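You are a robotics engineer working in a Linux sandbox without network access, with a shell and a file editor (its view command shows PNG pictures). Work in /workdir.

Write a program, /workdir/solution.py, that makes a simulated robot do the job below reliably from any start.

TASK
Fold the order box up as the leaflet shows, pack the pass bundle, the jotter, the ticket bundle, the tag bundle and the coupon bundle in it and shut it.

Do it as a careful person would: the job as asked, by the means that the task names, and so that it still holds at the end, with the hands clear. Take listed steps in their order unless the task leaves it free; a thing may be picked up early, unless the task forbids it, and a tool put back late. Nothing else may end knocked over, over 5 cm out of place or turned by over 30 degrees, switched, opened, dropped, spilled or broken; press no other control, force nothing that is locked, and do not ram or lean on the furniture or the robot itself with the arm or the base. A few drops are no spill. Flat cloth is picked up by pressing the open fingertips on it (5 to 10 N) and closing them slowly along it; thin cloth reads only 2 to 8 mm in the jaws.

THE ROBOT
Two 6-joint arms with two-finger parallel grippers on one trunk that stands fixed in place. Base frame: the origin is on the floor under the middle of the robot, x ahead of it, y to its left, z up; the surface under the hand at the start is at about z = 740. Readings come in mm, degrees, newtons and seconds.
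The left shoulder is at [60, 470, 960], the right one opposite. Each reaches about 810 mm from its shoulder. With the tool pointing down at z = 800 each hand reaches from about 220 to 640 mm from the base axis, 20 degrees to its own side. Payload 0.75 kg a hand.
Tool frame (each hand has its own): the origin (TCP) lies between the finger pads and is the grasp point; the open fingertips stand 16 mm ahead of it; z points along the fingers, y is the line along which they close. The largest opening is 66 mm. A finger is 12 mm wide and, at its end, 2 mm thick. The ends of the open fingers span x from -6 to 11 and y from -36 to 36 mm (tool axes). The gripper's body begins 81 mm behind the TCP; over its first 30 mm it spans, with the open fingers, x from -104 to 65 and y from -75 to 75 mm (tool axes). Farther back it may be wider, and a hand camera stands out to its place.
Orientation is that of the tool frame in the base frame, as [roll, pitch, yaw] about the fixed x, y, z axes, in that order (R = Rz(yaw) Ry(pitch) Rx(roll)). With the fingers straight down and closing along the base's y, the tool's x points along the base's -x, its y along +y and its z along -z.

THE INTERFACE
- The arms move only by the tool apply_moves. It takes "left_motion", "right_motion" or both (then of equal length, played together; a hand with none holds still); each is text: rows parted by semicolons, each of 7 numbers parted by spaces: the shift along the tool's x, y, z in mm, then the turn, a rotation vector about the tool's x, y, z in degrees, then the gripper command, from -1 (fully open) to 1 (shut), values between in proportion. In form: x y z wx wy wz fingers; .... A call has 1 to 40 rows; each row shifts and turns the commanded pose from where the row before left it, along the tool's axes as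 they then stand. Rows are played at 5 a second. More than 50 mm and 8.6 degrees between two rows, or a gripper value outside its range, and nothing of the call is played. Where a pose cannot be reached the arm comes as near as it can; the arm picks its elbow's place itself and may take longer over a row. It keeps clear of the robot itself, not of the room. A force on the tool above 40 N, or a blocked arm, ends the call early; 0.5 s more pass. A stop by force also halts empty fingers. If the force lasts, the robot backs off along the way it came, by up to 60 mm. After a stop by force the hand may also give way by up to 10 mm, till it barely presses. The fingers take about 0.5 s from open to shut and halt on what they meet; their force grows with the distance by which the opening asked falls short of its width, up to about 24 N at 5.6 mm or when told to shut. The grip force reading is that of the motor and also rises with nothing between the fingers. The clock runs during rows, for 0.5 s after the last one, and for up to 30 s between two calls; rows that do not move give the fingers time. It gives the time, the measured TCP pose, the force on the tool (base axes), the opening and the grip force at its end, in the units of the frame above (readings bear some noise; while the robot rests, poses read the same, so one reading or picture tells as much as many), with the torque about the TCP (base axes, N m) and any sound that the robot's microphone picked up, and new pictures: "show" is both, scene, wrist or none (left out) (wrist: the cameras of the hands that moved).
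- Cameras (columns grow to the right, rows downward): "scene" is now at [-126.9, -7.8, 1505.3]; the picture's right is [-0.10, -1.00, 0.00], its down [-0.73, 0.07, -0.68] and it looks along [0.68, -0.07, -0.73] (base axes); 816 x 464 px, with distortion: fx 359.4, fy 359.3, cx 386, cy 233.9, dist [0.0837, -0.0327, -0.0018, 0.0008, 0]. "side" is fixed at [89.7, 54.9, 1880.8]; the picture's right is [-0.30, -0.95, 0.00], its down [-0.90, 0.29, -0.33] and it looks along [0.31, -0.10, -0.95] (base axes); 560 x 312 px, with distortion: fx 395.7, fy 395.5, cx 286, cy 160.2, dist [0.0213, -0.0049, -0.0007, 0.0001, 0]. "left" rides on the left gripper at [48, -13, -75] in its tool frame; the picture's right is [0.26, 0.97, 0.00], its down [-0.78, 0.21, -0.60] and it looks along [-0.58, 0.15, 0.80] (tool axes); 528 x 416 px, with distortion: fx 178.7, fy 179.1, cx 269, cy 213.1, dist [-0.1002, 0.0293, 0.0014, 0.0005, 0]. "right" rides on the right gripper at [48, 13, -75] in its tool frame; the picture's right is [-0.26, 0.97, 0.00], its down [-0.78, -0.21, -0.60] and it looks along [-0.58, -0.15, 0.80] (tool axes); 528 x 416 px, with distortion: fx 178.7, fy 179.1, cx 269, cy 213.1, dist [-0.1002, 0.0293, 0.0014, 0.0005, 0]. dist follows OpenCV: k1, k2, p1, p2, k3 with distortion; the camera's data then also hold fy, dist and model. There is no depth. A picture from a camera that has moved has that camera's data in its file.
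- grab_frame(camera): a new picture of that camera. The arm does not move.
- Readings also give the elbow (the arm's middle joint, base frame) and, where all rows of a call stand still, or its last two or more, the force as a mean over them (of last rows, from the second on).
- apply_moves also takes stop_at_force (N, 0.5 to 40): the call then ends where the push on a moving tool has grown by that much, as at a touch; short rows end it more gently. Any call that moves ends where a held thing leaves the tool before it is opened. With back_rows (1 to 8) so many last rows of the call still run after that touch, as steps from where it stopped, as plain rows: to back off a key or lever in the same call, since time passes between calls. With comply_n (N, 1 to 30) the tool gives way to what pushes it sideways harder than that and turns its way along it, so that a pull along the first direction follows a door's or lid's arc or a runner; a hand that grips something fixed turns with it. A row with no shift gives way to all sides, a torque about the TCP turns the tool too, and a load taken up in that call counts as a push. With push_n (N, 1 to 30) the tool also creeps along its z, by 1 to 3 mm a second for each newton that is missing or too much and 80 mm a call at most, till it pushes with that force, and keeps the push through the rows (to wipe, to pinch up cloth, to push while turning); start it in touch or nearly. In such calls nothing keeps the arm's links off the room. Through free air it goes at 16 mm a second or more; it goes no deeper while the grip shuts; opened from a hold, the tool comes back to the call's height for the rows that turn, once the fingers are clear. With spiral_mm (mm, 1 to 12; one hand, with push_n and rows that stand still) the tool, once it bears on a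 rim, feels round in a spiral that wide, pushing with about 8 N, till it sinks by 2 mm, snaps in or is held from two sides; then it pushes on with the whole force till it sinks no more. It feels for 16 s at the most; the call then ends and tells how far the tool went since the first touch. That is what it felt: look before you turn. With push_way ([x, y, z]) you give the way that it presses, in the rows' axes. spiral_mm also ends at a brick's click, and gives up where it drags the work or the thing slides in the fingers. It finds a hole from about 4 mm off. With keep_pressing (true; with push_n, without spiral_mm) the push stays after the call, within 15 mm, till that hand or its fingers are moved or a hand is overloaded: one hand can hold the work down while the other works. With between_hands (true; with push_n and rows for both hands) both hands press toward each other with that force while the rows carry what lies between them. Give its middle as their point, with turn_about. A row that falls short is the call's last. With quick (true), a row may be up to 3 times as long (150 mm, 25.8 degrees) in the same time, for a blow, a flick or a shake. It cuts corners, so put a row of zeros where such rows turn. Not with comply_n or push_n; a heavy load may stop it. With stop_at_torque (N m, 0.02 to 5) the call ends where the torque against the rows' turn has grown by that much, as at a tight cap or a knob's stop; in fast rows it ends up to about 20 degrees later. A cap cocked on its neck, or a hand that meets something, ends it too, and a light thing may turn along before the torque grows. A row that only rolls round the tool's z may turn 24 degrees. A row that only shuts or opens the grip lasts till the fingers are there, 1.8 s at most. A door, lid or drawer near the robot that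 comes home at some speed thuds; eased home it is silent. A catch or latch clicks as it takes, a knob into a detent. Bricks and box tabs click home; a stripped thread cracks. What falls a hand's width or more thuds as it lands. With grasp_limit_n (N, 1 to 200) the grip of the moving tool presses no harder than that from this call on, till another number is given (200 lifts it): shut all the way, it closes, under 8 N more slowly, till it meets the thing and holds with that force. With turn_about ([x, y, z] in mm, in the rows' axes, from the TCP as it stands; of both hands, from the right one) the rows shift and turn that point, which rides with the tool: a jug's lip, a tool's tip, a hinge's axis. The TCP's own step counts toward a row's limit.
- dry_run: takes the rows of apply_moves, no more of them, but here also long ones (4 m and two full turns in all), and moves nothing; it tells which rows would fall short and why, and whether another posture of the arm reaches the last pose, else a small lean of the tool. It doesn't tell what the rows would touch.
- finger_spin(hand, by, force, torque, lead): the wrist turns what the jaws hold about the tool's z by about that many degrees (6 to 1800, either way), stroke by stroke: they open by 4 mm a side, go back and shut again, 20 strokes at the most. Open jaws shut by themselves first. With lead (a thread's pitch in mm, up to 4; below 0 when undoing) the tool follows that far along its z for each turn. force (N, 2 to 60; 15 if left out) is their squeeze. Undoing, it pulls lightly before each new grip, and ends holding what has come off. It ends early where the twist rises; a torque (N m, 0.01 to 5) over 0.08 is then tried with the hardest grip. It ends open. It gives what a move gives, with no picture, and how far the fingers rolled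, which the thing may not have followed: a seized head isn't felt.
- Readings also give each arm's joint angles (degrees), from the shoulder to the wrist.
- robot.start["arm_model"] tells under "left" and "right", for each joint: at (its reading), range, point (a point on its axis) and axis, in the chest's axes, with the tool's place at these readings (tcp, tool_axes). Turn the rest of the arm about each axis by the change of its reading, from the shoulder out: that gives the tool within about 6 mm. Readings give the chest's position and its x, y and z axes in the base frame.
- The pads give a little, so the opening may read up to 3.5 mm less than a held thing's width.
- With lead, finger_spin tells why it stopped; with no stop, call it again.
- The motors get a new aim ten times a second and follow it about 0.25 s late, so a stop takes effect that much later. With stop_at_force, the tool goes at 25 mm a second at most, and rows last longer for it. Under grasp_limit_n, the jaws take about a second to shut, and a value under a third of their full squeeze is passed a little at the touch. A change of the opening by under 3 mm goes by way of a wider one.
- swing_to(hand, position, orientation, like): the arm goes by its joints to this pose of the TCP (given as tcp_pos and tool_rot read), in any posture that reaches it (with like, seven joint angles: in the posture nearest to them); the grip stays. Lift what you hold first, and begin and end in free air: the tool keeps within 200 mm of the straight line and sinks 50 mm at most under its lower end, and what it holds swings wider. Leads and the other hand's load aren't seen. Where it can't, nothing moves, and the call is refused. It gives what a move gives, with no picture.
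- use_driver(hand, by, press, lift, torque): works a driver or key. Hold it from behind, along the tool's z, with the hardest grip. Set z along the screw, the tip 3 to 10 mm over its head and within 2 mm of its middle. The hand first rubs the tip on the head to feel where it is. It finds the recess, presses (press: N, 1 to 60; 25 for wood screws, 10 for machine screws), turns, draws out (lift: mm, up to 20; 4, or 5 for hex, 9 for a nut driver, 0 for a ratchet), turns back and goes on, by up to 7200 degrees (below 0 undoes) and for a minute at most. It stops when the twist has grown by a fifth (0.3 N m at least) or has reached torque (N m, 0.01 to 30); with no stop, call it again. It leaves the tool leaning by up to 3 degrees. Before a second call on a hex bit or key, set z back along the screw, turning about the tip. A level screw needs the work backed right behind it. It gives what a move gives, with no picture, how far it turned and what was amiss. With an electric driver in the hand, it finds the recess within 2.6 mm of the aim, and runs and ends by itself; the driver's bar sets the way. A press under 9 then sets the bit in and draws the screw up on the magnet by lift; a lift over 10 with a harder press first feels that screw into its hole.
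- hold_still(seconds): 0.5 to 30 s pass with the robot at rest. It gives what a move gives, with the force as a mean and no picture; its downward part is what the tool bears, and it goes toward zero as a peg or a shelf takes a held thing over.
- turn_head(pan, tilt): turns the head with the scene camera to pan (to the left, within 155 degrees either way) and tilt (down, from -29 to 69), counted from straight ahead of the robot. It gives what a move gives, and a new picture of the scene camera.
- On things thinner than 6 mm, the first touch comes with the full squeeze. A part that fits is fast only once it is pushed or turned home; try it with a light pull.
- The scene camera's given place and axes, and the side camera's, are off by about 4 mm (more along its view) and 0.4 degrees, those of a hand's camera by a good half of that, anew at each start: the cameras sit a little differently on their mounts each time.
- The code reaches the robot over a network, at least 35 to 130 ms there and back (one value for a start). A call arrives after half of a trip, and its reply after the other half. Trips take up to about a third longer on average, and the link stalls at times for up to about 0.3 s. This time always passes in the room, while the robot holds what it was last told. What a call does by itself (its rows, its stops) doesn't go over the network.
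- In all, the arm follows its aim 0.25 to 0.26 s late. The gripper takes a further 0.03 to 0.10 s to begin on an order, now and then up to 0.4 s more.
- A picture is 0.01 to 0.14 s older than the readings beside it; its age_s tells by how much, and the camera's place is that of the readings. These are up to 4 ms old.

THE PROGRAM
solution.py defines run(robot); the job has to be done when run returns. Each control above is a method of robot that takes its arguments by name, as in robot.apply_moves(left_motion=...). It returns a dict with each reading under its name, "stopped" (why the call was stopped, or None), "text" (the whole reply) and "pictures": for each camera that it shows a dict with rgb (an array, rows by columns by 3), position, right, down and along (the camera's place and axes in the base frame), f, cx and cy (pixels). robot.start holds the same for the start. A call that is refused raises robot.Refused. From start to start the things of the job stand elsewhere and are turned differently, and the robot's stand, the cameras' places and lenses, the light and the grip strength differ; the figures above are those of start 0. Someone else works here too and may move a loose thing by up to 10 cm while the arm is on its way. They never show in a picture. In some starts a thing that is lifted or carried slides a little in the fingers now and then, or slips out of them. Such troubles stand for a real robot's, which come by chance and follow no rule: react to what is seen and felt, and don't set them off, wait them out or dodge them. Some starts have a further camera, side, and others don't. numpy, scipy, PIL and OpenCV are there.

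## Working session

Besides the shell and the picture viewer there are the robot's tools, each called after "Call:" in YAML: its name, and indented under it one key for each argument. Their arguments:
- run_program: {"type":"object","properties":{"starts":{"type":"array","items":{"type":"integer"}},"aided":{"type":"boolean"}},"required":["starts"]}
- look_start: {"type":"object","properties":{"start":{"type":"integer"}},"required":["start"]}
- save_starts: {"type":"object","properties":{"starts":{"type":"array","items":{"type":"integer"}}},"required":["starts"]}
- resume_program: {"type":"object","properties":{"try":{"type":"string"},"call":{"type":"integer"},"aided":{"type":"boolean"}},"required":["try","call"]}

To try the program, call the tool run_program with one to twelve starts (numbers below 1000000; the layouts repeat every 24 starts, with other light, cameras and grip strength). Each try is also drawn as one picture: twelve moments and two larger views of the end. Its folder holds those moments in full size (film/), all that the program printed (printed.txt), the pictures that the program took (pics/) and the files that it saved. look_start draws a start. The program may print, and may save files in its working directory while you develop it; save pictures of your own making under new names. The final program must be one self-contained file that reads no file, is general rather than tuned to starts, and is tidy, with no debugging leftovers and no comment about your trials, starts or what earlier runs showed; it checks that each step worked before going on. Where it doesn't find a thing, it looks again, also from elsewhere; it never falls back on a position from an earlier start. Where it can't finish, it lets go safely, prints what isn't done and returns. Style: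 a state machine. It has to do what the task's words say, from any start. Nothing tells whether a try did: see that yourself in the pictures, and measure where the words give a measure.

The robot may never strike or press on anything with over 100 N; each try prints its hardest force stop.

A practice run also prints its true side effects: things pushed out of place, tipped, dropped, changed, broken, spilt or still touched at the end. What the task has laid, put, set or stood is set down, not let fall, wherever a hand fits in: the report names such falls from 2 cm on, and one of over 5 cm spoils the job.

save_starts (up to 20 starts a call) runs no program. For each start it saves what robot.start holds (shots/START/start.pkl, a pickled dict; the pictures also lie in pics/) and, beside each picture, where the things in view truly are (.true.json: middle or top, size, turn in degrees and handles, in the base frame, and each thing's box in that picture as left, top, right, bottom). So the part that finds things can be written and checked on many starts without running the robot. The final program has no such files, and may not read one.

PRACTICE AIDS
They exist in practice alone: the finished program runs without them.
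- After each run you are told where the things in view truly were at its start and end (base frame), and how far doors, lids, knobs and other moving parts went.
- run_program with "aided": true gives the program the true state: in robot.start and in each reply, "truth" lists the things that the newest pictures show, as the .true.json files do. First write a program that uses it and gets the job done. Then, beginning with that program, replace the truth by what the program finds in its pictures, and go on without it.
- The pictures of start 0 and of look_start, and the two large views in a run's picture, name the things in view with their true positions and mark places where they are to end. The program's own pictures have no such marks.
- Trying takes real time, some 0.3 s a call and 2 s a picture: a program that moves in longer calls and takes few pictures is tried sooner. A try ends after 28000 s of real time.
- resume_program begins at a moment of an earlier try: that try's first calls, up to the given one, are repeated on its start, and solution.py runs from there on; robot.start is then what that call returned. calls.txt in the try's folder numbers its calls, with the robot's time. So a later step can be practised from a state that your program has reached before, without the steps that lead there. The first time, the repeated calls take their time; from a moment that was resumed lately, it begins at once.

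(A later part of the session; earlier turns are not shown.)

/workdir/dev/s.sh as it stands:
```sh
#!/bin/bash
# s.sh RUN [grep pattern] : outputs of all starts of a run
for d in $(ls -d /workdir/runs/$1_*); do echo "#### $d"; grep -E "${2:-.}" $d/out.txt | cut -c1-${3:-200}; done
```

Call:
run_program:
  starts: [3,15]
  aided: true

```text
start 3: the program ran to its end; ended at 690 s after 350 calls; force stops 0; side effects: none; picture: runs/048_start3/film.png
truly, at the start (base frame, mm): order box middle [467.0, 58.0, 741.0], turned 172.0 degrees; pass bundle middle [311.0, 389.0, 748.0], turned 57.0 degrees; order box inside top [467.0, 56.0, 743.0], turned 172.0 degrees; jotter middle [520.0, 360.0, 748.0], turned 168.0 degrees; ticket bundle middle [379.0, -480.0, 748.0], turned -46.0 degrees; tag bundle middle [557.0, -350.0, 748.0], turned -171.0 degrees; coupon bundle middle [546.0, -469.0, 748.0], turned -33.0 degrees; order box right side middle [346.0, 74.0, 741.0], turned to 0.0 degrees (shut 90.0, open 0.0); order box right front ear middle [362.0, 191.0, 741.0], turned to -0.0 degrees (shut 90.0, open 0.0); order box right back ear middle [330.0, -41.0, 741.0], turned to 0.0 degrees (shut 90.0, open 0.0); order box right lid wing middle [325.0, -158.0, 741.0], turned to 0.0 degrees (shut 90.0, open 0.0); order box lid middle [436.0, -170.0, 741.0], turned to 0.0 degrees (shut 90.0, open 0.0); order box front wall middle [483.0, 174.0, 741.0], turned to -0.0 degrees (shut 90.0, open 0.0); order box lid flap middle [421.0, -276.0, 741.0], turned to 0.0 degrees (shut 90.0, open 0.0); order box back wall middle [451.0, -59.0, 741.0], turned to -0.0 degrees (shut 90.0, open 0.0); order box wall top middle [487.0, 202.0, 741.0], turned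 to -0.0 degrees (shut 90.0, open 0.0)
truly, at the end (base frame, mm): order box middle [407.0, 4.0, 741.0], turned 180.0 degrees; pass bundle middle [311.0, 389.0, 748.0], turned 57.0 degrees; order box inside top [407.0, 3.0, 743.0], turned 180.0 degrees; jotter middle [520.0, 360.0, 748.0], turned 168.0 degrees; ticket bundle middle [379.0, -480.0, 748.0], turned -46.0 degrees; tag bundle middle [570.0, -369.0, 748.0], turned -168.0 degrees; coupon bundle middle [546.0, -469.0, 748.0], turned -33.0 degrees; order box lid flap middle [407.0, -332.0, 747.0], turned to 0.5 degrees (shut 90.0, open 0.0); order box right lid wing middle [295.0, -228.0, 745.0], turned to 0.4 degrees (shut 90.0, open 0.0); order box lid middle [407.0, -225.0, 745.0], turned to -1.2 degrees (shut 90.0, open 0.0); order box left lid wing middle [519.0, -228.0, 745.0], turned to 0.5 degrees (shut 90.0, open 0.0); order box wall top middle [407.0, 128.0, 785.0], turned to 31.1 degrees (shut 90.0, open 0.0); order box inner wall middle [407.0, 105.0, 799.0], turned to 72.6 degrees (shut 90.0, open 0.0); order box front wall middle [407.0, 112.0, 762.0], turned to 52.0 degrees (shut 90.0, open 0.0); order box right front ear middle [339.0, 95.0, 768.0], turned to 86.1 degrees (shut 90.0, open 0.0); order box right back ear middle [338.0, -89.0, 768.0], turned to 80.0 degrees (shut 90.0, open 0.0)
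truly, parts that move: order box right side turns from 90 (shut) to 0 (open) degrees: 0 at the start, 0 to 148.6 on the way, 85.1 at the end; order box right front ear turns from 90 (shut) to 0 (open) degrees: -0 at the start, -35.8 to 145.5 on the way, 86.1 at the end; order box right back ear turns from 90 (shut) to 0 (open) degrees: 0 at the start, -35.7 to 138.4 on the way, 80 at the end; order box right lid wing turns from 90 (shut) to 0 (open) degrees: 0 at the start, 0 to 0.4 on the way, 0.4 at the end; order box lid turns from 90 (shut) to 0 (open) degrees: 0 at the start, -1.2 to 4.9 on the way, -1.2 at the end; order box front wall turns from 90 (shut) to 0 (open) degrees: -0 at the start, -0.2 to 90.6 on the way, 52 at the end; order box lid flap turns from 90 (shut) to 0 (open) degrees: 0 at the start, 0 to 0.5 on the way, 0.5 at the end; order box back wall turns from 90 (shut) to 0 (open) degrees: -0 at the start, -0.2 to 19.3 on the way, 2.1 at the end
Not done: lock the front wall; pack the pass bundle; pack the jotter; pack the ticket bundle; pack the tag bundle; pack the coupon bundle; fold in the near wing; fold in the far wing; fold in the lid's flap | last trouble: a pose is out of the left hand's reach

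start 15: the program ran to its end; ended at 729 s after 435 calls; force stops 0; side effects: none; picture: runs/048_start15/film.png
truly, at the start (base frame, mm): order box middle [465.0, 72.0, 741.0], turned -175.0 degrees; pass bundle middle [376.0, 459.0, 748.0], turned 115.0 degrees; order box inside top [465.0, 70.0, 743.0], turned -175.0 degrees; jotter middle [514.0, 382.0, 748.0], turned -151.0 degrees; ticket bundle middle [559.0, -406.0, 748.0], turned -77.0 degrees; tag bundle middle [312.0, -467.0, 748.0], turned 70.0 degrees; coupon bundle middle [345.0, -328.0, 748.0], turned 119.0 degrees; order box right front ear middle [332.0, 178.0, 741.0], turned to -0.0 degrees (shut 90.0, open 0.0); order box right side middle [343.0, 61.0, 741.0], turned to 0.0 degrees (shut 90.0, open 0.0); order box right lid wing middle [375.0, -170.0, 741.0], turned to 0.0 degrees (shut 90.0, open 0.0); order box front wall middle [454.0, 189.0, 741.0], turned to -0.0 degrees (shut 90.0, open 0.0); order box wall top middle [451.0, 218.0, 741.0], turned to -0.0 degrees (shut 90.0, open 0.0); order box right back ear middle [354.0, -56.0, 741.0], turned to 0.0 degrees (shut 90.0, open 0.0); order box inner wall middle [448.0, 246.0, 741.0], turned to -0.0 degrees (shut 90.0, open 0.0); order box lid middle [486.0, -156.0, 741.0], turned to 0.0 degrees (shut 90.0, open 0.0); order box back wall middle [476.0, -45.0, 741.0], turned to -0.0 degrees (shut 90.0, open 0.0)
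truly, at the end (base frame, mm): order box middle [389.0, 8.0, 741.0], turned -176.0 degrees; pass bundle middle [376.0, 459.0, 748.0], turned 115.0 degrees; order box inside top [389.0, 7.0, 743.0], turned -176.0 degrees; jotter middle [514.0, 382.0, 748.0], turned -151.0 degrees; ticket bundle middle [559.0, -406.0, 748.0], turned -77.0 degrees; tag bundle middle [312.0, -467.0, 748.0], turned 70.0 degrees; coupon bundle middle [434.0, -428.0, 748.0], turned -174.0 degrees; order box lid flap middle [413.0, -328.0, 742.0], turned to 0.3 degrees (shut 90.0, open 0.0); order box right lid wing middle [294.0, -232.0, 742.0], turned to 0.3 degrees (shut 90.0, open 0.0); order box lid middle [406.0, -220.0, 741.0], turned to -0.0 degrees (shut 90.0, open 0.0); order box inner wall middle [380.0, 148.0, 780.0], turned to 1.4 degrees (shut 90.0, open 0.0); order box wall top middle [379.0, 150.0, 751.0], turned to 86.7 degrees (shut 90.0, open 0.0); order box left lid wing middle [517.0, -216.0, 742.0], turned to 0.3 degrees (shut 90.0, open 0.0); order box front wall middle [381.0, 125.0, 745.0], turned to 7.0 degrees (shut 90.0, open 0.0); order box right front ear middle [314.0, 94.0, 769.0], turned to 85.9 degrees (shut 90.0, open 0.0); order box right back ear middle [326.0, -89.0, 769.0], turned to 81.4 degrees (shut 90.0, open 0.0)
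truly, parts that move: order box right front ear turns from 90 (shut) to 0 (open) degrees: -0 at the start, -28.4 to 147.4 on the way, 85.9 at the end; order box right side turns from 90 (shut) to 0 (open) degrees: 0 at the start, 0 to 148.4 on the way, 86.7 at the end; order box right lid wing turns from 90 (shut) to 0 (open) degrees: 0 at the start, 0 to 0.3 on the way, 0.3 at the end; order box front wall turns from 90 (shut) to 0 (open) degrees: -0 at the start, -0.2 to 18.3 on the way, 7 at the end; order box wall top turns from 90 (shut) to 0 (open) degrees: -0 at the start, -0 to 157.3 on the way, 86.7 at the end; order box right back ear turns from 90 (shut) to 0 (open) degrees: 0 at the start, -28.8 to 139.9 on the way, 81.4 at the end; order box inner wall turns from 90 (shut) to 0 (open) degrees: -0 at the start, -1.4 to 14.7 on the way, 1.4 at the end; order box lid turns from 90 (shut) to 0 (open) degrees: 0 at the start, -0.3 to 0.1 on the way, -0 at the end
Not done: lock the front wall; pack the pass bundle; pack the jotter; pack the ticket bundle; pack the tag bundle; pack the coupon bundle; fold in the near wing; fold in the far wing; fold in the lid's flap | last trouble: a pose is out of the left hand's reach
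```

```bash
cd /workdir && dev/s.sh 048 "MARK|TROUBLE|PROBE|clicks|seat|GIVE|fold|peak|pinch|fit" 190 | grep -v "ear [123]" | awk '/MARK cal/{p=1} /####/{p=0; print} p' | head -130
```

```text
#### /workdir/runs/048_start15
== MARK cal call 36 t 55.4 (461 72 5.2)  || (465 72 5) 
  fit [97.3] (417 37 2.0)  || (421 37 2) 
  pinch ('side', -1) [-0.3 -0.   0.1]
  pinched [3.  0.1 0.2] 55.2 11.8
  fit [97.3] (416 38 2.1) Sn11 || (420 37 2) Sn16
  fold ('side', -1) 153 slid [-0.3  0.4  0. ] short [ 0.5  1.  -2. ]
  at peak [-1.2  0.1 -1.5]
   PROBE peak 78 || (421 38 3) Sn148 Enf-28 Enb-29
  fit [92.8 80.7 72.3] (417 39 2.8) Sn88 Enf-12 Enb-12 || (421 38 3) Sn88 Enf-12 Enb-13
== MARK raise the near side wall call 84 t 151.6 (417 39 2.8) Sn88 Enf-12 Enb-12 || (421 38 3) Sn88 Enf-12 Enb-13
  pinch ('side', 1) [ 0.3 -0.   1.8]
  pinched [-0.2 -1.2  1.9] 54.5 9.2
  fit [95.] (415 40 3.5) Sn88 Sf9 Enf-12 Enb-12 || (419 39 4) Sn88 Enf-12 Enb-13
  pinch ('side', 1) [ 0.3 -1.4  1.7]
  pinched [-0.2 -2.3  1.9] 54.3 8.8
  fit [94.9] (413 41 3.9) Sn88 Sf21 Enf-12 Enb-12 || (417 41 4) Sn87 Sf9 Enf-12 Enb-13
  fold ('side', 1) 153 slid [ 0.1 -0.3  0. ] short [-4.3  0.5 -2.2]
  at peak [-4.1 -0.1 -4. ]
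   PROBE peak 111 || (417 41 4) Sn87 Sf142 Eff-17 Enb-13 Efb-17
  fit [91.7 80.2 80.3] (413 42 4.1) Sn88 Sf86 Enf-12 Eff-6 Enb-12 Efb-5 || (417 41 4) Sn87 Sf142 Enf-12 Eff-6 Enb-13 Efb-17
  fold ('side', 1) 159 slid [ 0.2 -0.3  0. ] short [-4.8  0.1 -4.2]
  at peak [-1.1  0.1 -0.8]
   PROBE peak 124 || (417 41 4) Sf155 Eff-60 Enb-13 Efb-59
  fit [91.  77.4 77.5] (413 42 4.2) Sn88 Sf93 Enf-12 Eff-29 Enb-12 Efb-28 || (417 41 4) Sn87 Sf155 Enf-12 Eff-60 Enb-13 Efb-59
== MARK raise the far side wall call 130 t 244.0 (413 42 4.2) Sn88 Sf93 Enf-12 Eff-29 Enb-12 Efb-28 || (417 41 4) Sn87 Sf155 Enf-12 Eff-60 Enb-13 Efb-59
  fit [92.3] (397 7 1.5) Sn88 Sf93 Enf-12 Eff-29 Enb-12 Efb-28 || (402 6 2) Sn87 Sf155 Enf-12 Eff-28 Enb-13 Efb-59
  fit [93.9 93.1 92.1] (397 7 1.6) Sn88 Sf93 Enf80 Eff-29 Enb-12 Efb-28 || (401 6 2) Sn88 Sf155 Enf82 Eff-28 Enb-13 Efb-28
  fit [95.  92.9 89.9] (397 7 1.4) Sn88 Sf93 Enf80 Eff85 Enb-12 Efb-28 || (401 6 2) Sn88 Sf91 Enf82 Eff84 Enb-13 Efb-28
  fit [94.8 94.2 93.9] (398 7 1.6) Sn88 Sf93 Enf80 Eff85 Enb81 Efb-28 || (401 6 2) Sn88 Sf91 Enf82 Eff84 Enb82 Efb-28
  fit [96.  92.9 94.3] (399 6 1.6) Sn88 Sf93 Enf80 Eff85 Enb81 Efb84 || (403 5 2) Sn88 Sf89 Enf82 Eff84 Enb82 Efb84
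== MARK turn in ear 4 call 192 t 384.1 (399 6 1.6) Sn88 Sf93 Enf80 Eff85 Enb81 Efb84 || (403 5 2) Sn88 Sf89 Enf82 Eff84 Enb82 Efb84
  pinch top [ 0.4 -1.2  1.1]
  pinched [ 1.1 -2.4  1.1] 58.2 7.5
  fit [96.3] (399 8 1.6) T7 Sn88 Sf93 Enf80 Eff85 Enb81 Efb84 || (402 7 2) T8 Sn88 Sf92 Enf82 Eff84 Enb81 Efb84
  pinch top [ 0.1 -1.1  1.2]
  pinched [ 0.8 -1.9  1.1] 57.8 6.7
  fit [96.] (399 9 1.6) T11 Sn88 Sf93 Enf80 Eff85 Enb81 Efb84 || (403 7 2) T12 Sn88 Sf92 Enf82 Eff84 Enb81 Efb84
  fold top 87 slid [ 0.1 -0.2  0. ] short [ 0.9  2.  -0.9]
  at peak [ 1.   3.  -0.5]
   PROBE peak 219 || (402 7 2) F9 T68 I11 Sn88 Enf82 Eff84 Enb81 Efb84
  fit [95.8 95.4 95. ] (398 8 1.6) T39 Sn88 Sf93 Enf80 Eff85 Enb81 Efb84 || (402 7 2) T38 Sn88 Enf82 Eff84 Enb81 Efb84
== MARK crease the front wall's top call 225 t 442.7 (398 8 1.6) T39 Sn88 Sf93 Enf80 Eff85 Enb81 Efb84 || (402 7 2) T38 Sn88 Enf82 Eff84 Enb81 Efb84
   PROBE rolled 232 || (402 6 2) F5 T157 I8 Sn84 Enf108 Eff108 Enb81 Efb84
   PROBE squeezed 234 || (402 6 2) F9 T153 I7 Sn82 Enf107 Eff108 Enb81 Efb84
   PROBE eased 236 || (402 6 2) F9 T87 Sn82 Enf86 Eff84 Enb81 Efb84
   PROBE drawn 238 || (402 6 2) F8 T87 Sn82 Enf86 Eff84 Enb81 Efb84
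  clicks 0
  fit [73.5 53.8 54.6] (398 7 1.5) F91 T90 I90 Sn82 Sf85 Enf88 Eff86 Enb81 Efb84 || (402 6 2) F9 T87 Sn82 Enf86 Eff84 Enb81 Efb84
  seat 14 0
  seat 20 0
  seat 28 0
  fit [62.9 69.4] (392 7 2.7) F28 T35 I57 Sn82 Sf85 Enf88 Eff86 Enb81 Efb84 || (396 6 3) F9 T87 Sn82 Sf83 Enf79 Eff83 Enb81 Efb84
  fit [73.4 91.9] (392 8 2.6) F27 T47 I62 Sn82 Sf85 Enf88 Eff86 Enb81 Efb84 || (396 6 3) F9 T87 Sn82 Sf83 Enf79 Eff83 Enb81 Efb84
  fit [63.  69.8] (392 7 2.7) F28 T35 I58 Sn82 Sf85 Enf88 Eff86 Enb81 Efb84 || (396 6 3) F9 T87 Sn82 Sf83 Enf79 Eff83 Enb81 Efb84
  TROUBLE 261 inspect the box is not to be seen as it should be
  fit [62.8 69.6] (392 7 2.7) F28 T34 I58 Sn82 Sf85 Enf88 Eff86 Enb81 Efb84 || (396 6 3) F9 T87 Sn82 Sf83 Enf79 Eff83 Enb81 Efb84
  fit [73.4 91.9] (392 8 2.6) F26 T48 I63 Sn82 Sf85 Enf88 Eff86 Enb81 Efb84 || (396 6 3) F9 T87 Sn82 Sf83 Enf79 Eff83 Enb81 Efb84
  fit [63.4 69.7] (392 7 2.7) F29 T34 I58 Sn82 Sf85 Enf88 Eff86 Enb81 Efb84 || (396 6 3) F9 T87 Sn82 Sf83 Enf79 Eff83 Enb81 Efb84
  TROUBLE 275 inspect the box is not to be seen as it should be
  fit [63.1 69.5] (392 7 2.7) F29 T33 I59 Sn82 Sf85 Enf88 Eff86 Enb81 Efb84 || (396 6 3) F9 T87 Sn82 Sf83 Enf79 Eff83 Enb81 Efb84
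  fit [73.4 91.9] (392 8 2.6) F27 T48 I63 Sn82 Sf85 Enf88 Eff86 Enb81 Efb84 || (396 6 3) F9 T87 Sn82 Sf83 Enf79 Eff83 Enb81 Efb84
  fit [62.8 69.5] (392 7 2.7) F28 T35 I58 Sn82 Sf85 Enf88 Eff86 Enb81 Efb84 || (396 6 3) F9 T87 Sn82 Sf83 Enf79 Eff83 Enb81 Efb84
  TROUBLE 289 inspect the box is not to be seen as it should be
  fit [62.6 69.4] (392 7 2.7) F28 T34 I58 Sn82 Sf85 Enf88 Eff86 Enb81 Efb84 || (396 6 3) F9 T87 Sn82 Sf83 Enf79 Eff83 Enb81 Efb84
  fit [73.4 93.5] (392 8 2.6) F25 T50 I63 Sn82 Sf85 Enf88 Eff86 Enb81 Efb84 || (396 6 3) F9 T87 Sn82 Sf83 Enf79 Eff83 Enb81 Efb84
  fit [62.3 69.6] (392 8 2.7) F29 T34 I59 Sn82 Sf85 Enf88 Eff86 Enb81 Efb84 || (396 6 3) F9 T87 Sn82 Sf83 Enf79 Eff83 Enb81 Efb84
  TROUBLE 303 inspect the box is not to be seen as it should be
  fit [62.4 69. ] (392 7 2.7) F29 T34 I59 Sn82 Sf85 Enf88 Eff86 Enb81 Efb84 || (396 6 3) F9 T87 Sn82 Sf83 Enf79 Eff83 Enb81 Efb84
  fit [73.2 92.2] (392 8 2.6) F26 T49 I63 Sn82 Sf85 Enf88 Eff86 Enb81 Efb84 || (396 6 3) F9 T87 Sn82 Sf83 Enf79 Eff83 Enb81 Efb84
  fit [62.2 69.6] (392 8 2.7) F29 T34 I58 Sn82 Sf85 Enf88 Eff86 Enb81 Efb84 || (396 6 3) F9 T87 Sn82 Sf83 Enf79 Eff83 Enb81 Efb84
  TROUBLE 317 inspect the box is not to be seen as it should be
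  fit [62.7 69.4] (392 7 2.7) F28 T35 I58 Sn82 Sf85 Enf88 Eff86 Enb81 Efb84 || (396 6 3) F9 T87 Sn82 Sf83 Enf79 Eff83 Enb81 Efb84
  fit [73.4 92.2] (392 8 2.6) F27 T48 I62 Sn82 Sf85 Enf88 Eff86 Enb81 Efb84 || (396 6 3) F9 T87 Sn82 Sf83 Enf79 Eff83 Enb81 Efb84
  fit [63.3 70. ] (392 7 2.6) F29 T34 I58 Sn82 Sf85 Enf88 Eff86 Enb81 Efb84 || (396 6 3) F9 T87 Sn82 Sf83 Enf79 Eff83 Enb81 Efb84
  TROUBLE 335 work a pose is out of the left hand's reach
  fit [77.5 60.6 73.5] (392 7 2.5) F92 T98 I98 Sn86 Sf86 Enf87 Eff86 Enb81 Efb84 || (395 6 3) F14 T87 Sn82 Sf83 Enf86 Eff84 Enb82 Efb84
  seat 14 0
  seat 20 0
  seat 28 0
  fit [71.4 77.5] (386 8 3.7) F29 T35 I57 Sn86 Sf86 Enf87 Eff86 Enb81 Efb84 || (389 7 4) F9 T87 Sn86 Sf84 Enf82 Eff84 Enb82 Efb84
   PROBE rolled 361 || (389 8 4) F9 T87 Enf86 Eff84 Enb82 Efb84
   PROBE squeezed 363 || (389 8 4) F9 T87 Enf86 Eff84 Enb82 Efb84
   PROBE eased 365 || (389 8 4) F9 T87 Enf86 Eff84 Enb82 Efb84
   PROBE drawn 367 || (389 8 4) F7 T87 Enf86 Eff84 Enb82 Efb84
  clicks 0
  fit [71.3 77.7 82.8] (386 9 3.8) F8 T29 Sn86 Sf86 Enf87 Eff86 Enb81 Efb84 || (389 8 4) F9 T87 Enf86 Eff84 Enb82 Efb84
   PROBE rolled 380 || (389 8 4) F8 T87 Enf86 Eff84 Enb82 Efb84
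   PROBE squeezed 382 || (389 8 4) F8 T87 Enf86 Eff84 Enb82 Efb84
   PROBE eased 384 || (389 8 4) F8 T87 Enf86 Eff84 Enb82 Efb84
   PROBE drawn 386 || (389 8 4) F5 T87 Enf86 Eff84 Enb82 Efb84
  clicks 0
  fit [69.9 78.4 82.7] (386 9 3.9) F7 T31 Sn86 Sf86 Enf87 Eff86 Enb81 Efb84 || (389 8 4) F8 T87 Enf86 Eff84 Enb82 Efb84
   PROBE rolled 399 || (389 8 4) F7 T87 Enf86 Eff84 Enb81 Efb84
   PROBE squeezed 401 || (389 8 4) F7 T87 Enf86 Eff84 Enb81 Efb84
   PROBE eased 403 || (389 8 4) F7 T87 Enf86 Eff84 Enb81 Efb84
   PROBE drawn 405 || (389 8 4) F4 T87 Enf86 Eff84 Enb81 Efb84
  clicks 0
  fit [70.8 78.6 83. ] (387 9 3.9) F6 T31 Sn86 Sf86 Enf87 Eff86 Enb81 Efb84 || (389 8 4) F7 T87 Enf86 Eff84 Enb81 Efb84
   PROBE rolled 418 || (389 8 4) F7 T87 Enf86 Eff84 Enb81 Efb84
   PROBE squeezed 420 || (389 8 4) F7 T87 Enf86 Eff84 Enb81 Efb84
   PROBE eased 422 || (389 8 4) F7 T87 Enf86 Eff84 Enb81 Efb84
   PROBE drawn 424 || (389 8 4) F3 T87 Enf86 Eff84 Enb81 Efb84
  clicks 0
  fit [69.7 78.6 82.8] (386 9 3.8) F6 T32 Sn86 Sf86 Enf87 Eff86 Enb81 Efb84 || (389 8 4) F7 T87 Enf86 Eff84 Enb81 Efb84
GIVE UP
#### /workdir/runs/048_start3
== MARK cal call 36 t 55.8 (463 58 -8.0)  || (467 58 -8) 
  fit [95.1] (420 37 -2.1)  || (424 36 -2) 
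  pinch ('side', -1) [-0.  -0.   0.5]
  pinched [1.9 0.5 0.7] 55.1 13.8
  fit [95.7] (419 36 -2.1) Sn12 || (423 36 -2) Sn16
  fold ('side', -1) 153 slid [-0.1  0.4  0. ] short [-0.1 -0.1 -2.1]
  at peak [-1.1 -0.3 -1.4]
   PROBE peak 78 || (424 37 -1) Sn149 Enf-36 Enb-36
  fit [88.7 78.7 80.7] (420 36 -1.5) Sn88 Enb-16 || (425 36 -1) Sn88 Enf-17 Enb-17
== MARK raise the near side wall call 84 t 142.5 (420 36 -1.5) Sn88 Enb-16 || (425 36 -1) Sn88 Enf-17 Enb-17
  pinch ('side', 1) [-1.2 -1.4  0.4]
  pinched [-0.9 -1.6  0.6] 53.6 10.7
  fit [86.1] (417 38 -0.9) Sn88 Sf15 Enb-16 || (423 37 -1) Sn88 Enf-17 Enb-17
  fold ('side', 1) 153 slid [-0.2 -0.6  0. ] short [-4.   1.3 -3.8]
  at peak [-4.   0.4 -4.7]
   PROBE peak 101 || (422 36 -1) Sn88 Sf144 Eff-22 Enb-17 Efb-22
  fit [85.2 75.3 75.3] (416 37 -0.7) Sn88 Sf87 Eff-10 Enb-16 Efb-8 || (422 36 -1) Sn88 Sf144 Enf-17 Eff-22 Enb-17 Efb-8
  fold ('side', 1) 157 slid [ 0.1 -0.3  0. ] short [-5.9  0.1 -1.9]
  at peak [-5.8 -0.1 -5.3]
   PROBE peak 114 || (421 36 0) Sf143 Eff-17 Enb-17 Efb-18
  fit [88.9 78.4 78. ] (415 36 -0.3) Sn88 Sf87 Eff-10 Enb-16 Efb-8 || (420 35 0) Sn88 Sf143 Enf-17 Eff-17 Enb-17 Efb-18
  fold ('side', 1) 162 slid [ 0.  -0.2  0. ] short [-7.  -1.3 -4.2]
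  at peak [-6.4 -1.6 -6. ]
```

```bash
cd /workdir && grep -E "MARK|TROUBLE|PROBE|clicks|seat|GIVE|fold|peak|pinch|fit" runs/048_start3/out.txt | sed -n '/PROBE peak 114/,$p' | cut -c1-180 | head -48; python3 dev/l.py 48:3 108 115 | cut -c1-160
```

```text
   PROBE peak 114 || (421 36 0) Sf143 Eff-17 Enb-17 Efb-18
  fit [88.9 78.4 78. ] (415 36 -0.3) Sn88 Sf87 Eff-10 Enb-16 Efb-8 || (420 35 0) Sn88 Sf143 Enf-17 Eff-17 Enb-17 Efb-18
  fold ('side', 1) 162 slid [ 0.  -0.2  0. ] short [-7.  -1.3 -4.2]
  at peak [-6.4 -1.6 -6. ]
   PROBE peak 127 || (421 35 0) Sf148 Eff-28 Enb-17 Efb-28
  fit [88.6 77.  77. ] (415 37 -0.1) Sn88 Sf90 Eff-14 Enb-16 Efb-12 || (421 36 0) Sn88 Sf148 Enf-17 Eff-28 Enb-17 Efb-28
== MARK raise the far side wall call 133 t 259.3 (415 37 -0.1) Sn88 Sf90 Eff-14 Enb-16 Efb-12 || (421 36 0) Sn88 Sf148 Enf-17 Eff-28 Enb-17 Efb-28
  fit [91.] (399 6 0.0) Sn88 Sf90 Eff-14 Enb-16 Efb-12 || (405 6 0) Sn87 Sf148 Enf-17 Eff-12 Enb-17 Efb-28
  fit [96.  95.4 93.8] (399 7 0.1) Sn88 Sf90 Enf81 Eff-14 Enb-16 Efb-12 || (405 6 0) Sn88 Sf148 Enf83 Eff-12 Enb-17 Efb-12
== MARK turn in ear 1 call 156 t 302.3 (399 7 0.1) Sn88 Sf90 Enf81 Eff-14 Enb-16 Efb-12 || (405 6 0) Sn88 Sf148 Enf83 Eff-12 Enb-17 Efb-12
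  fit [95.1 94.7 90. ] (399 6 0.0) Sn88 Sf90 Enf81 Eff87 Enb-16 Efb-12 || (405 5 0) Sn88 Sf88 Enf83 Eff84 Enb-17 Efb-12
== MARK turn in ear 2 call 169 t 332.4 (399 6 0.0) Sn88 Sf90 Enf81 Eff87 Enb-16 Efb-12 || (405 5 0) Sn88 Sf88 Enf83 Eff84 Enb-17 Efb-12
  fit [96.4 95.8 94.5] (401 6 0.1) Sn88 Sf90 Enf81 Eff87 Enb81 Efb-12 || (406 5 0) Sn88 Sf88 Enf83 Eff84 Enb81 Efb-12
== MARK turn in ear 3 call 182 t 367.1 (401 6 0.1) Sn88 Sf90 Enf81 Eff87 Enb81 Efb-12 || (406 5 0) Sn88 Sf88 Enf83 Eff84 Enb81 Efb-12
  fit [96.9 95.1 94.7] (401 6 0.3) Sn88 Sf90 Enf81 Eff87 Enb81 Efb84 || (407 5 0) Sn88 Sf88 Enf83 Eff84 Enb81 Efb85
== MARK turn in ear 4 call 195 t 397.9 (401 6 0.3) Sn88 Sf90 Enf81 Eff87 Enb81 Efb84 || (407 5 0) Sn88 Sf88 Enf83 Eff84 Enb81 Efb85
  pinch top [-0.1  0.9  0.6]
  pinched [-0.  -1.2  0.8] 60.9 15.7
  fit [96.5] (401 7 0.3) T9 Sn88 Sf90 Enf81 Eff87 Enb81 Efb84 || (407 6 0) I9 Sn88 Sf88 Enf83 Eff84 Enb80 Efb85
  fold top 87 slid [-0.  -0.1  0. ] short [ 0.   1.  -0.3]
  at peak [ 0.3  1.8 -0.2]
   PROBE peak 212 || (408 6 1) F3 T14 I79 Sn88 Enf83 Eff84 Enb80 Efb85
  fit [97.1 96.9 96.5] (402 6 0.5) T44 Sn88 Sf90 Enf81 Eff87 Enb81 Efb84 || (407 6 1) T4 I45 Sn88 Enf83 Eff84 Enb80 Efb85
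== MARK crease the front wall's top call 218 t 440.6 (402 6 0.5) T44 Sn88 Sf90 Enf81 Eff87 Enb81 Efb84 || (407 6 1) T4 I45 Sn88 Enf83 Eff84 Enb80 Efb85
   PROBE rolled 225 || (408 5 0) F90 T13 I129 Enf90 Eff90 Enb80 Efb84
   PROBE squeezed 227 || (408 5 0) F90 T37 I126 Enf90 Eff90 Enb80 Efb84
   PROBE eased 229 || (408 5 0) F90 T56 I122 Enf90 Eff90 Enb80 Efb84
   PROBE drawn 231 || (408 5 0) F90 T60 I120 Enf90 Eff90 Enb80 Efb84
  clicks 0
  fit [89.8 94.3 71.2] (405 6 0.8) F48 T44 I58 Sn88 Sf90 Enf81 Eff87 Enb81 Efb84 || (411 8 1) F52 T30 I73 B2 Enf86 Eff86 Enb80 Efb84
  TROUBLE 241 work a pose is out of the left hand's reach
  fit [92.6 95.  73.6] (405 7 0.5) F50 T46 I56 Sn88 Sf90 Enf81 Eff87 Enb81 Efb84 || (411 8 1) F52 T30 I72 Sn88 Enf85 Eff85 Enb80 Efb84
  TROUBLE 253 work a pose is out of the left hand's reach
  fit [92.3 93.8 72.5] (405 6 0.2) F50 T46 I56 Sn88 Sf90 Enf81 Eff87 Enb81 Efb84 || (411 7 0) F52 T30 I72 Sn87 Enf85 Eff84 Enb80 Efb84
  TROUBLE 265 work a pose is out of the left hand's reach
  fit [89.3 92.3 71.2] (405 6 0.2) F50 T48 I55 Sn88 Sf90 Enf81 Eff87 Enb81 Efb84 || (412 7 0) F52 T30 I72 Sn86 Enf85 Eff84 Enb80 Efb84
  TROUBLE 277 work a pose is out of the left hand's reach
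  fit [92.  91.  70.3] (406 6 0.1) F50 T66 I92 Sn85 Sf87 Enf89 Eff54 Enb81 Efb84 || (412 6 0) F52 T30 I72 Sn86 Enf85 Eff84 Enb80 Efb84
   PROBE rolled 292 || (413 5 0) F80 T10 I115 Enf89 Eff89 Enb80 Efb84
   PROBE squeezed 294 || (413 5 0) F81 T9 I117 Enf89 Eff89 Enb80 Efb84
   PROBE eased 296 || (413 5 0) F81 T10 I116 Enf89 Eff89 Enb80 Efb84
   PROBE drawn 298 || (413 5 0) F83 T10 I119 Enf89 Eff89 Enb80 Efb84
  clicks 0
  fit [59.5 89.1 68.7] (410 18 -0.1) F48 T35 I62 Sn85 Sf87 Enf89 Eff54 Enb81 Efb84 || (414 20 0) F52 T20 I72 B2 Enf86 Eff86 Enb80 Efb84
  fit [94.] (398 7 -0.6) F48 T35 I62 Sn85 Sf87 Enf89 Eff54 Enb81 Efb84 || (402 7 0) F50 T20 I72 Sf88 Enf86 Eff86 Enb80 Efb84
  TROUBLE 318 work a pose is out of the left hand's reach
  fit [93.2 95.7 72.9] (397 -11 -0.3) F51 T31 I64 Sn85 Sf87 Enf89 Eff54 Enb81 Efb84 || (402 -11 0) F52 T20 I72 Sf88 Enf85 Eff84 Enb80 Efb84
   PROBE rolled 333 || (403 -11 -1) F89 T40 I110 Enf90 Eff90 Enb80 Efb84
108 t201 l tip [72.9 63.3 57.7] err [-0.6  3.3  1.3] z [-0.  0. -1.] F [0.7 0.3 1.3] gap 64.1 /66 0.1  
108 t201 r tip [  -1.1 -111.2   16.3] err [-1.  -1.1 -3.4] z [ 0.2  0.3 -0.9] F [-1.1 -0.9  2.3] gap 56.0 /56 0.0  
109 ['scene'] ([422.0, 36.0, 742.0], -1.0, 0) {'far front ear': -8.4, 'far side': 85.2, 'near back ear': -16.8, 'far back ear': -8.4, 'wall top': 0.5, 'near sid
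110 t204 l tip [73.4 60.3 37.6] err [-0.1  0.2 -3.8] z [-0.  0. -1.] F [-0.2  0.7  1.4] gap 64.1 /66 0.0  
110 t204 r tip [   0.7 -109.1    4.7] err [0.7 0.8 0. ] z [ 0.2  0.3 -0.9] F [ 7.6  9.  21.9] gap 56.0 /56 0.1  
111 t206 l tip [36.2 59.8 25.7] err [ 5.9 -0.1  1.9] z [ 0. -0. -1.] F [11.3 -5.5  3.2] gap 65.2 /66 2.3  
111 t206 r tip [   0.8 -109.4    4.7] err [0.8 0.5 0. ] z [ 0.2  0.3 -0.9] F [-0.7  4.6 23. ] gap 56.0 /56 0.2  
112 t215 l tip [33.5 59.7 23.7] err [5.9 0.1 5.3] z [ 0. -0. -1.] F [ 6.5 -1.9  3.6] gap 65.5 /66 3.8  
114 ['left'] ([421.0, 36.0, 741.0], 0.0, 0) {'far front ear': -17.3, 'far side': 143.4, 'far back ear': -17.5, 'wall top': 0.5, 'near back ear': -16.8}
115 t218 l tip [70.2 57.9 37.9] err [-3.5 -1.9 -3.5] z [ 0.  0. -1.] F [-6.7  6.9  1.2] gap 64.1 /66 0.0  
115 t218 r tip [   0.4 -109.7    4.7] err [ 0.3  0.2 -0. ] z [ 0.2  0.3 -0.9] F [ 7.4  7.6 24.7] gap 56.0 /56 0.1  
```

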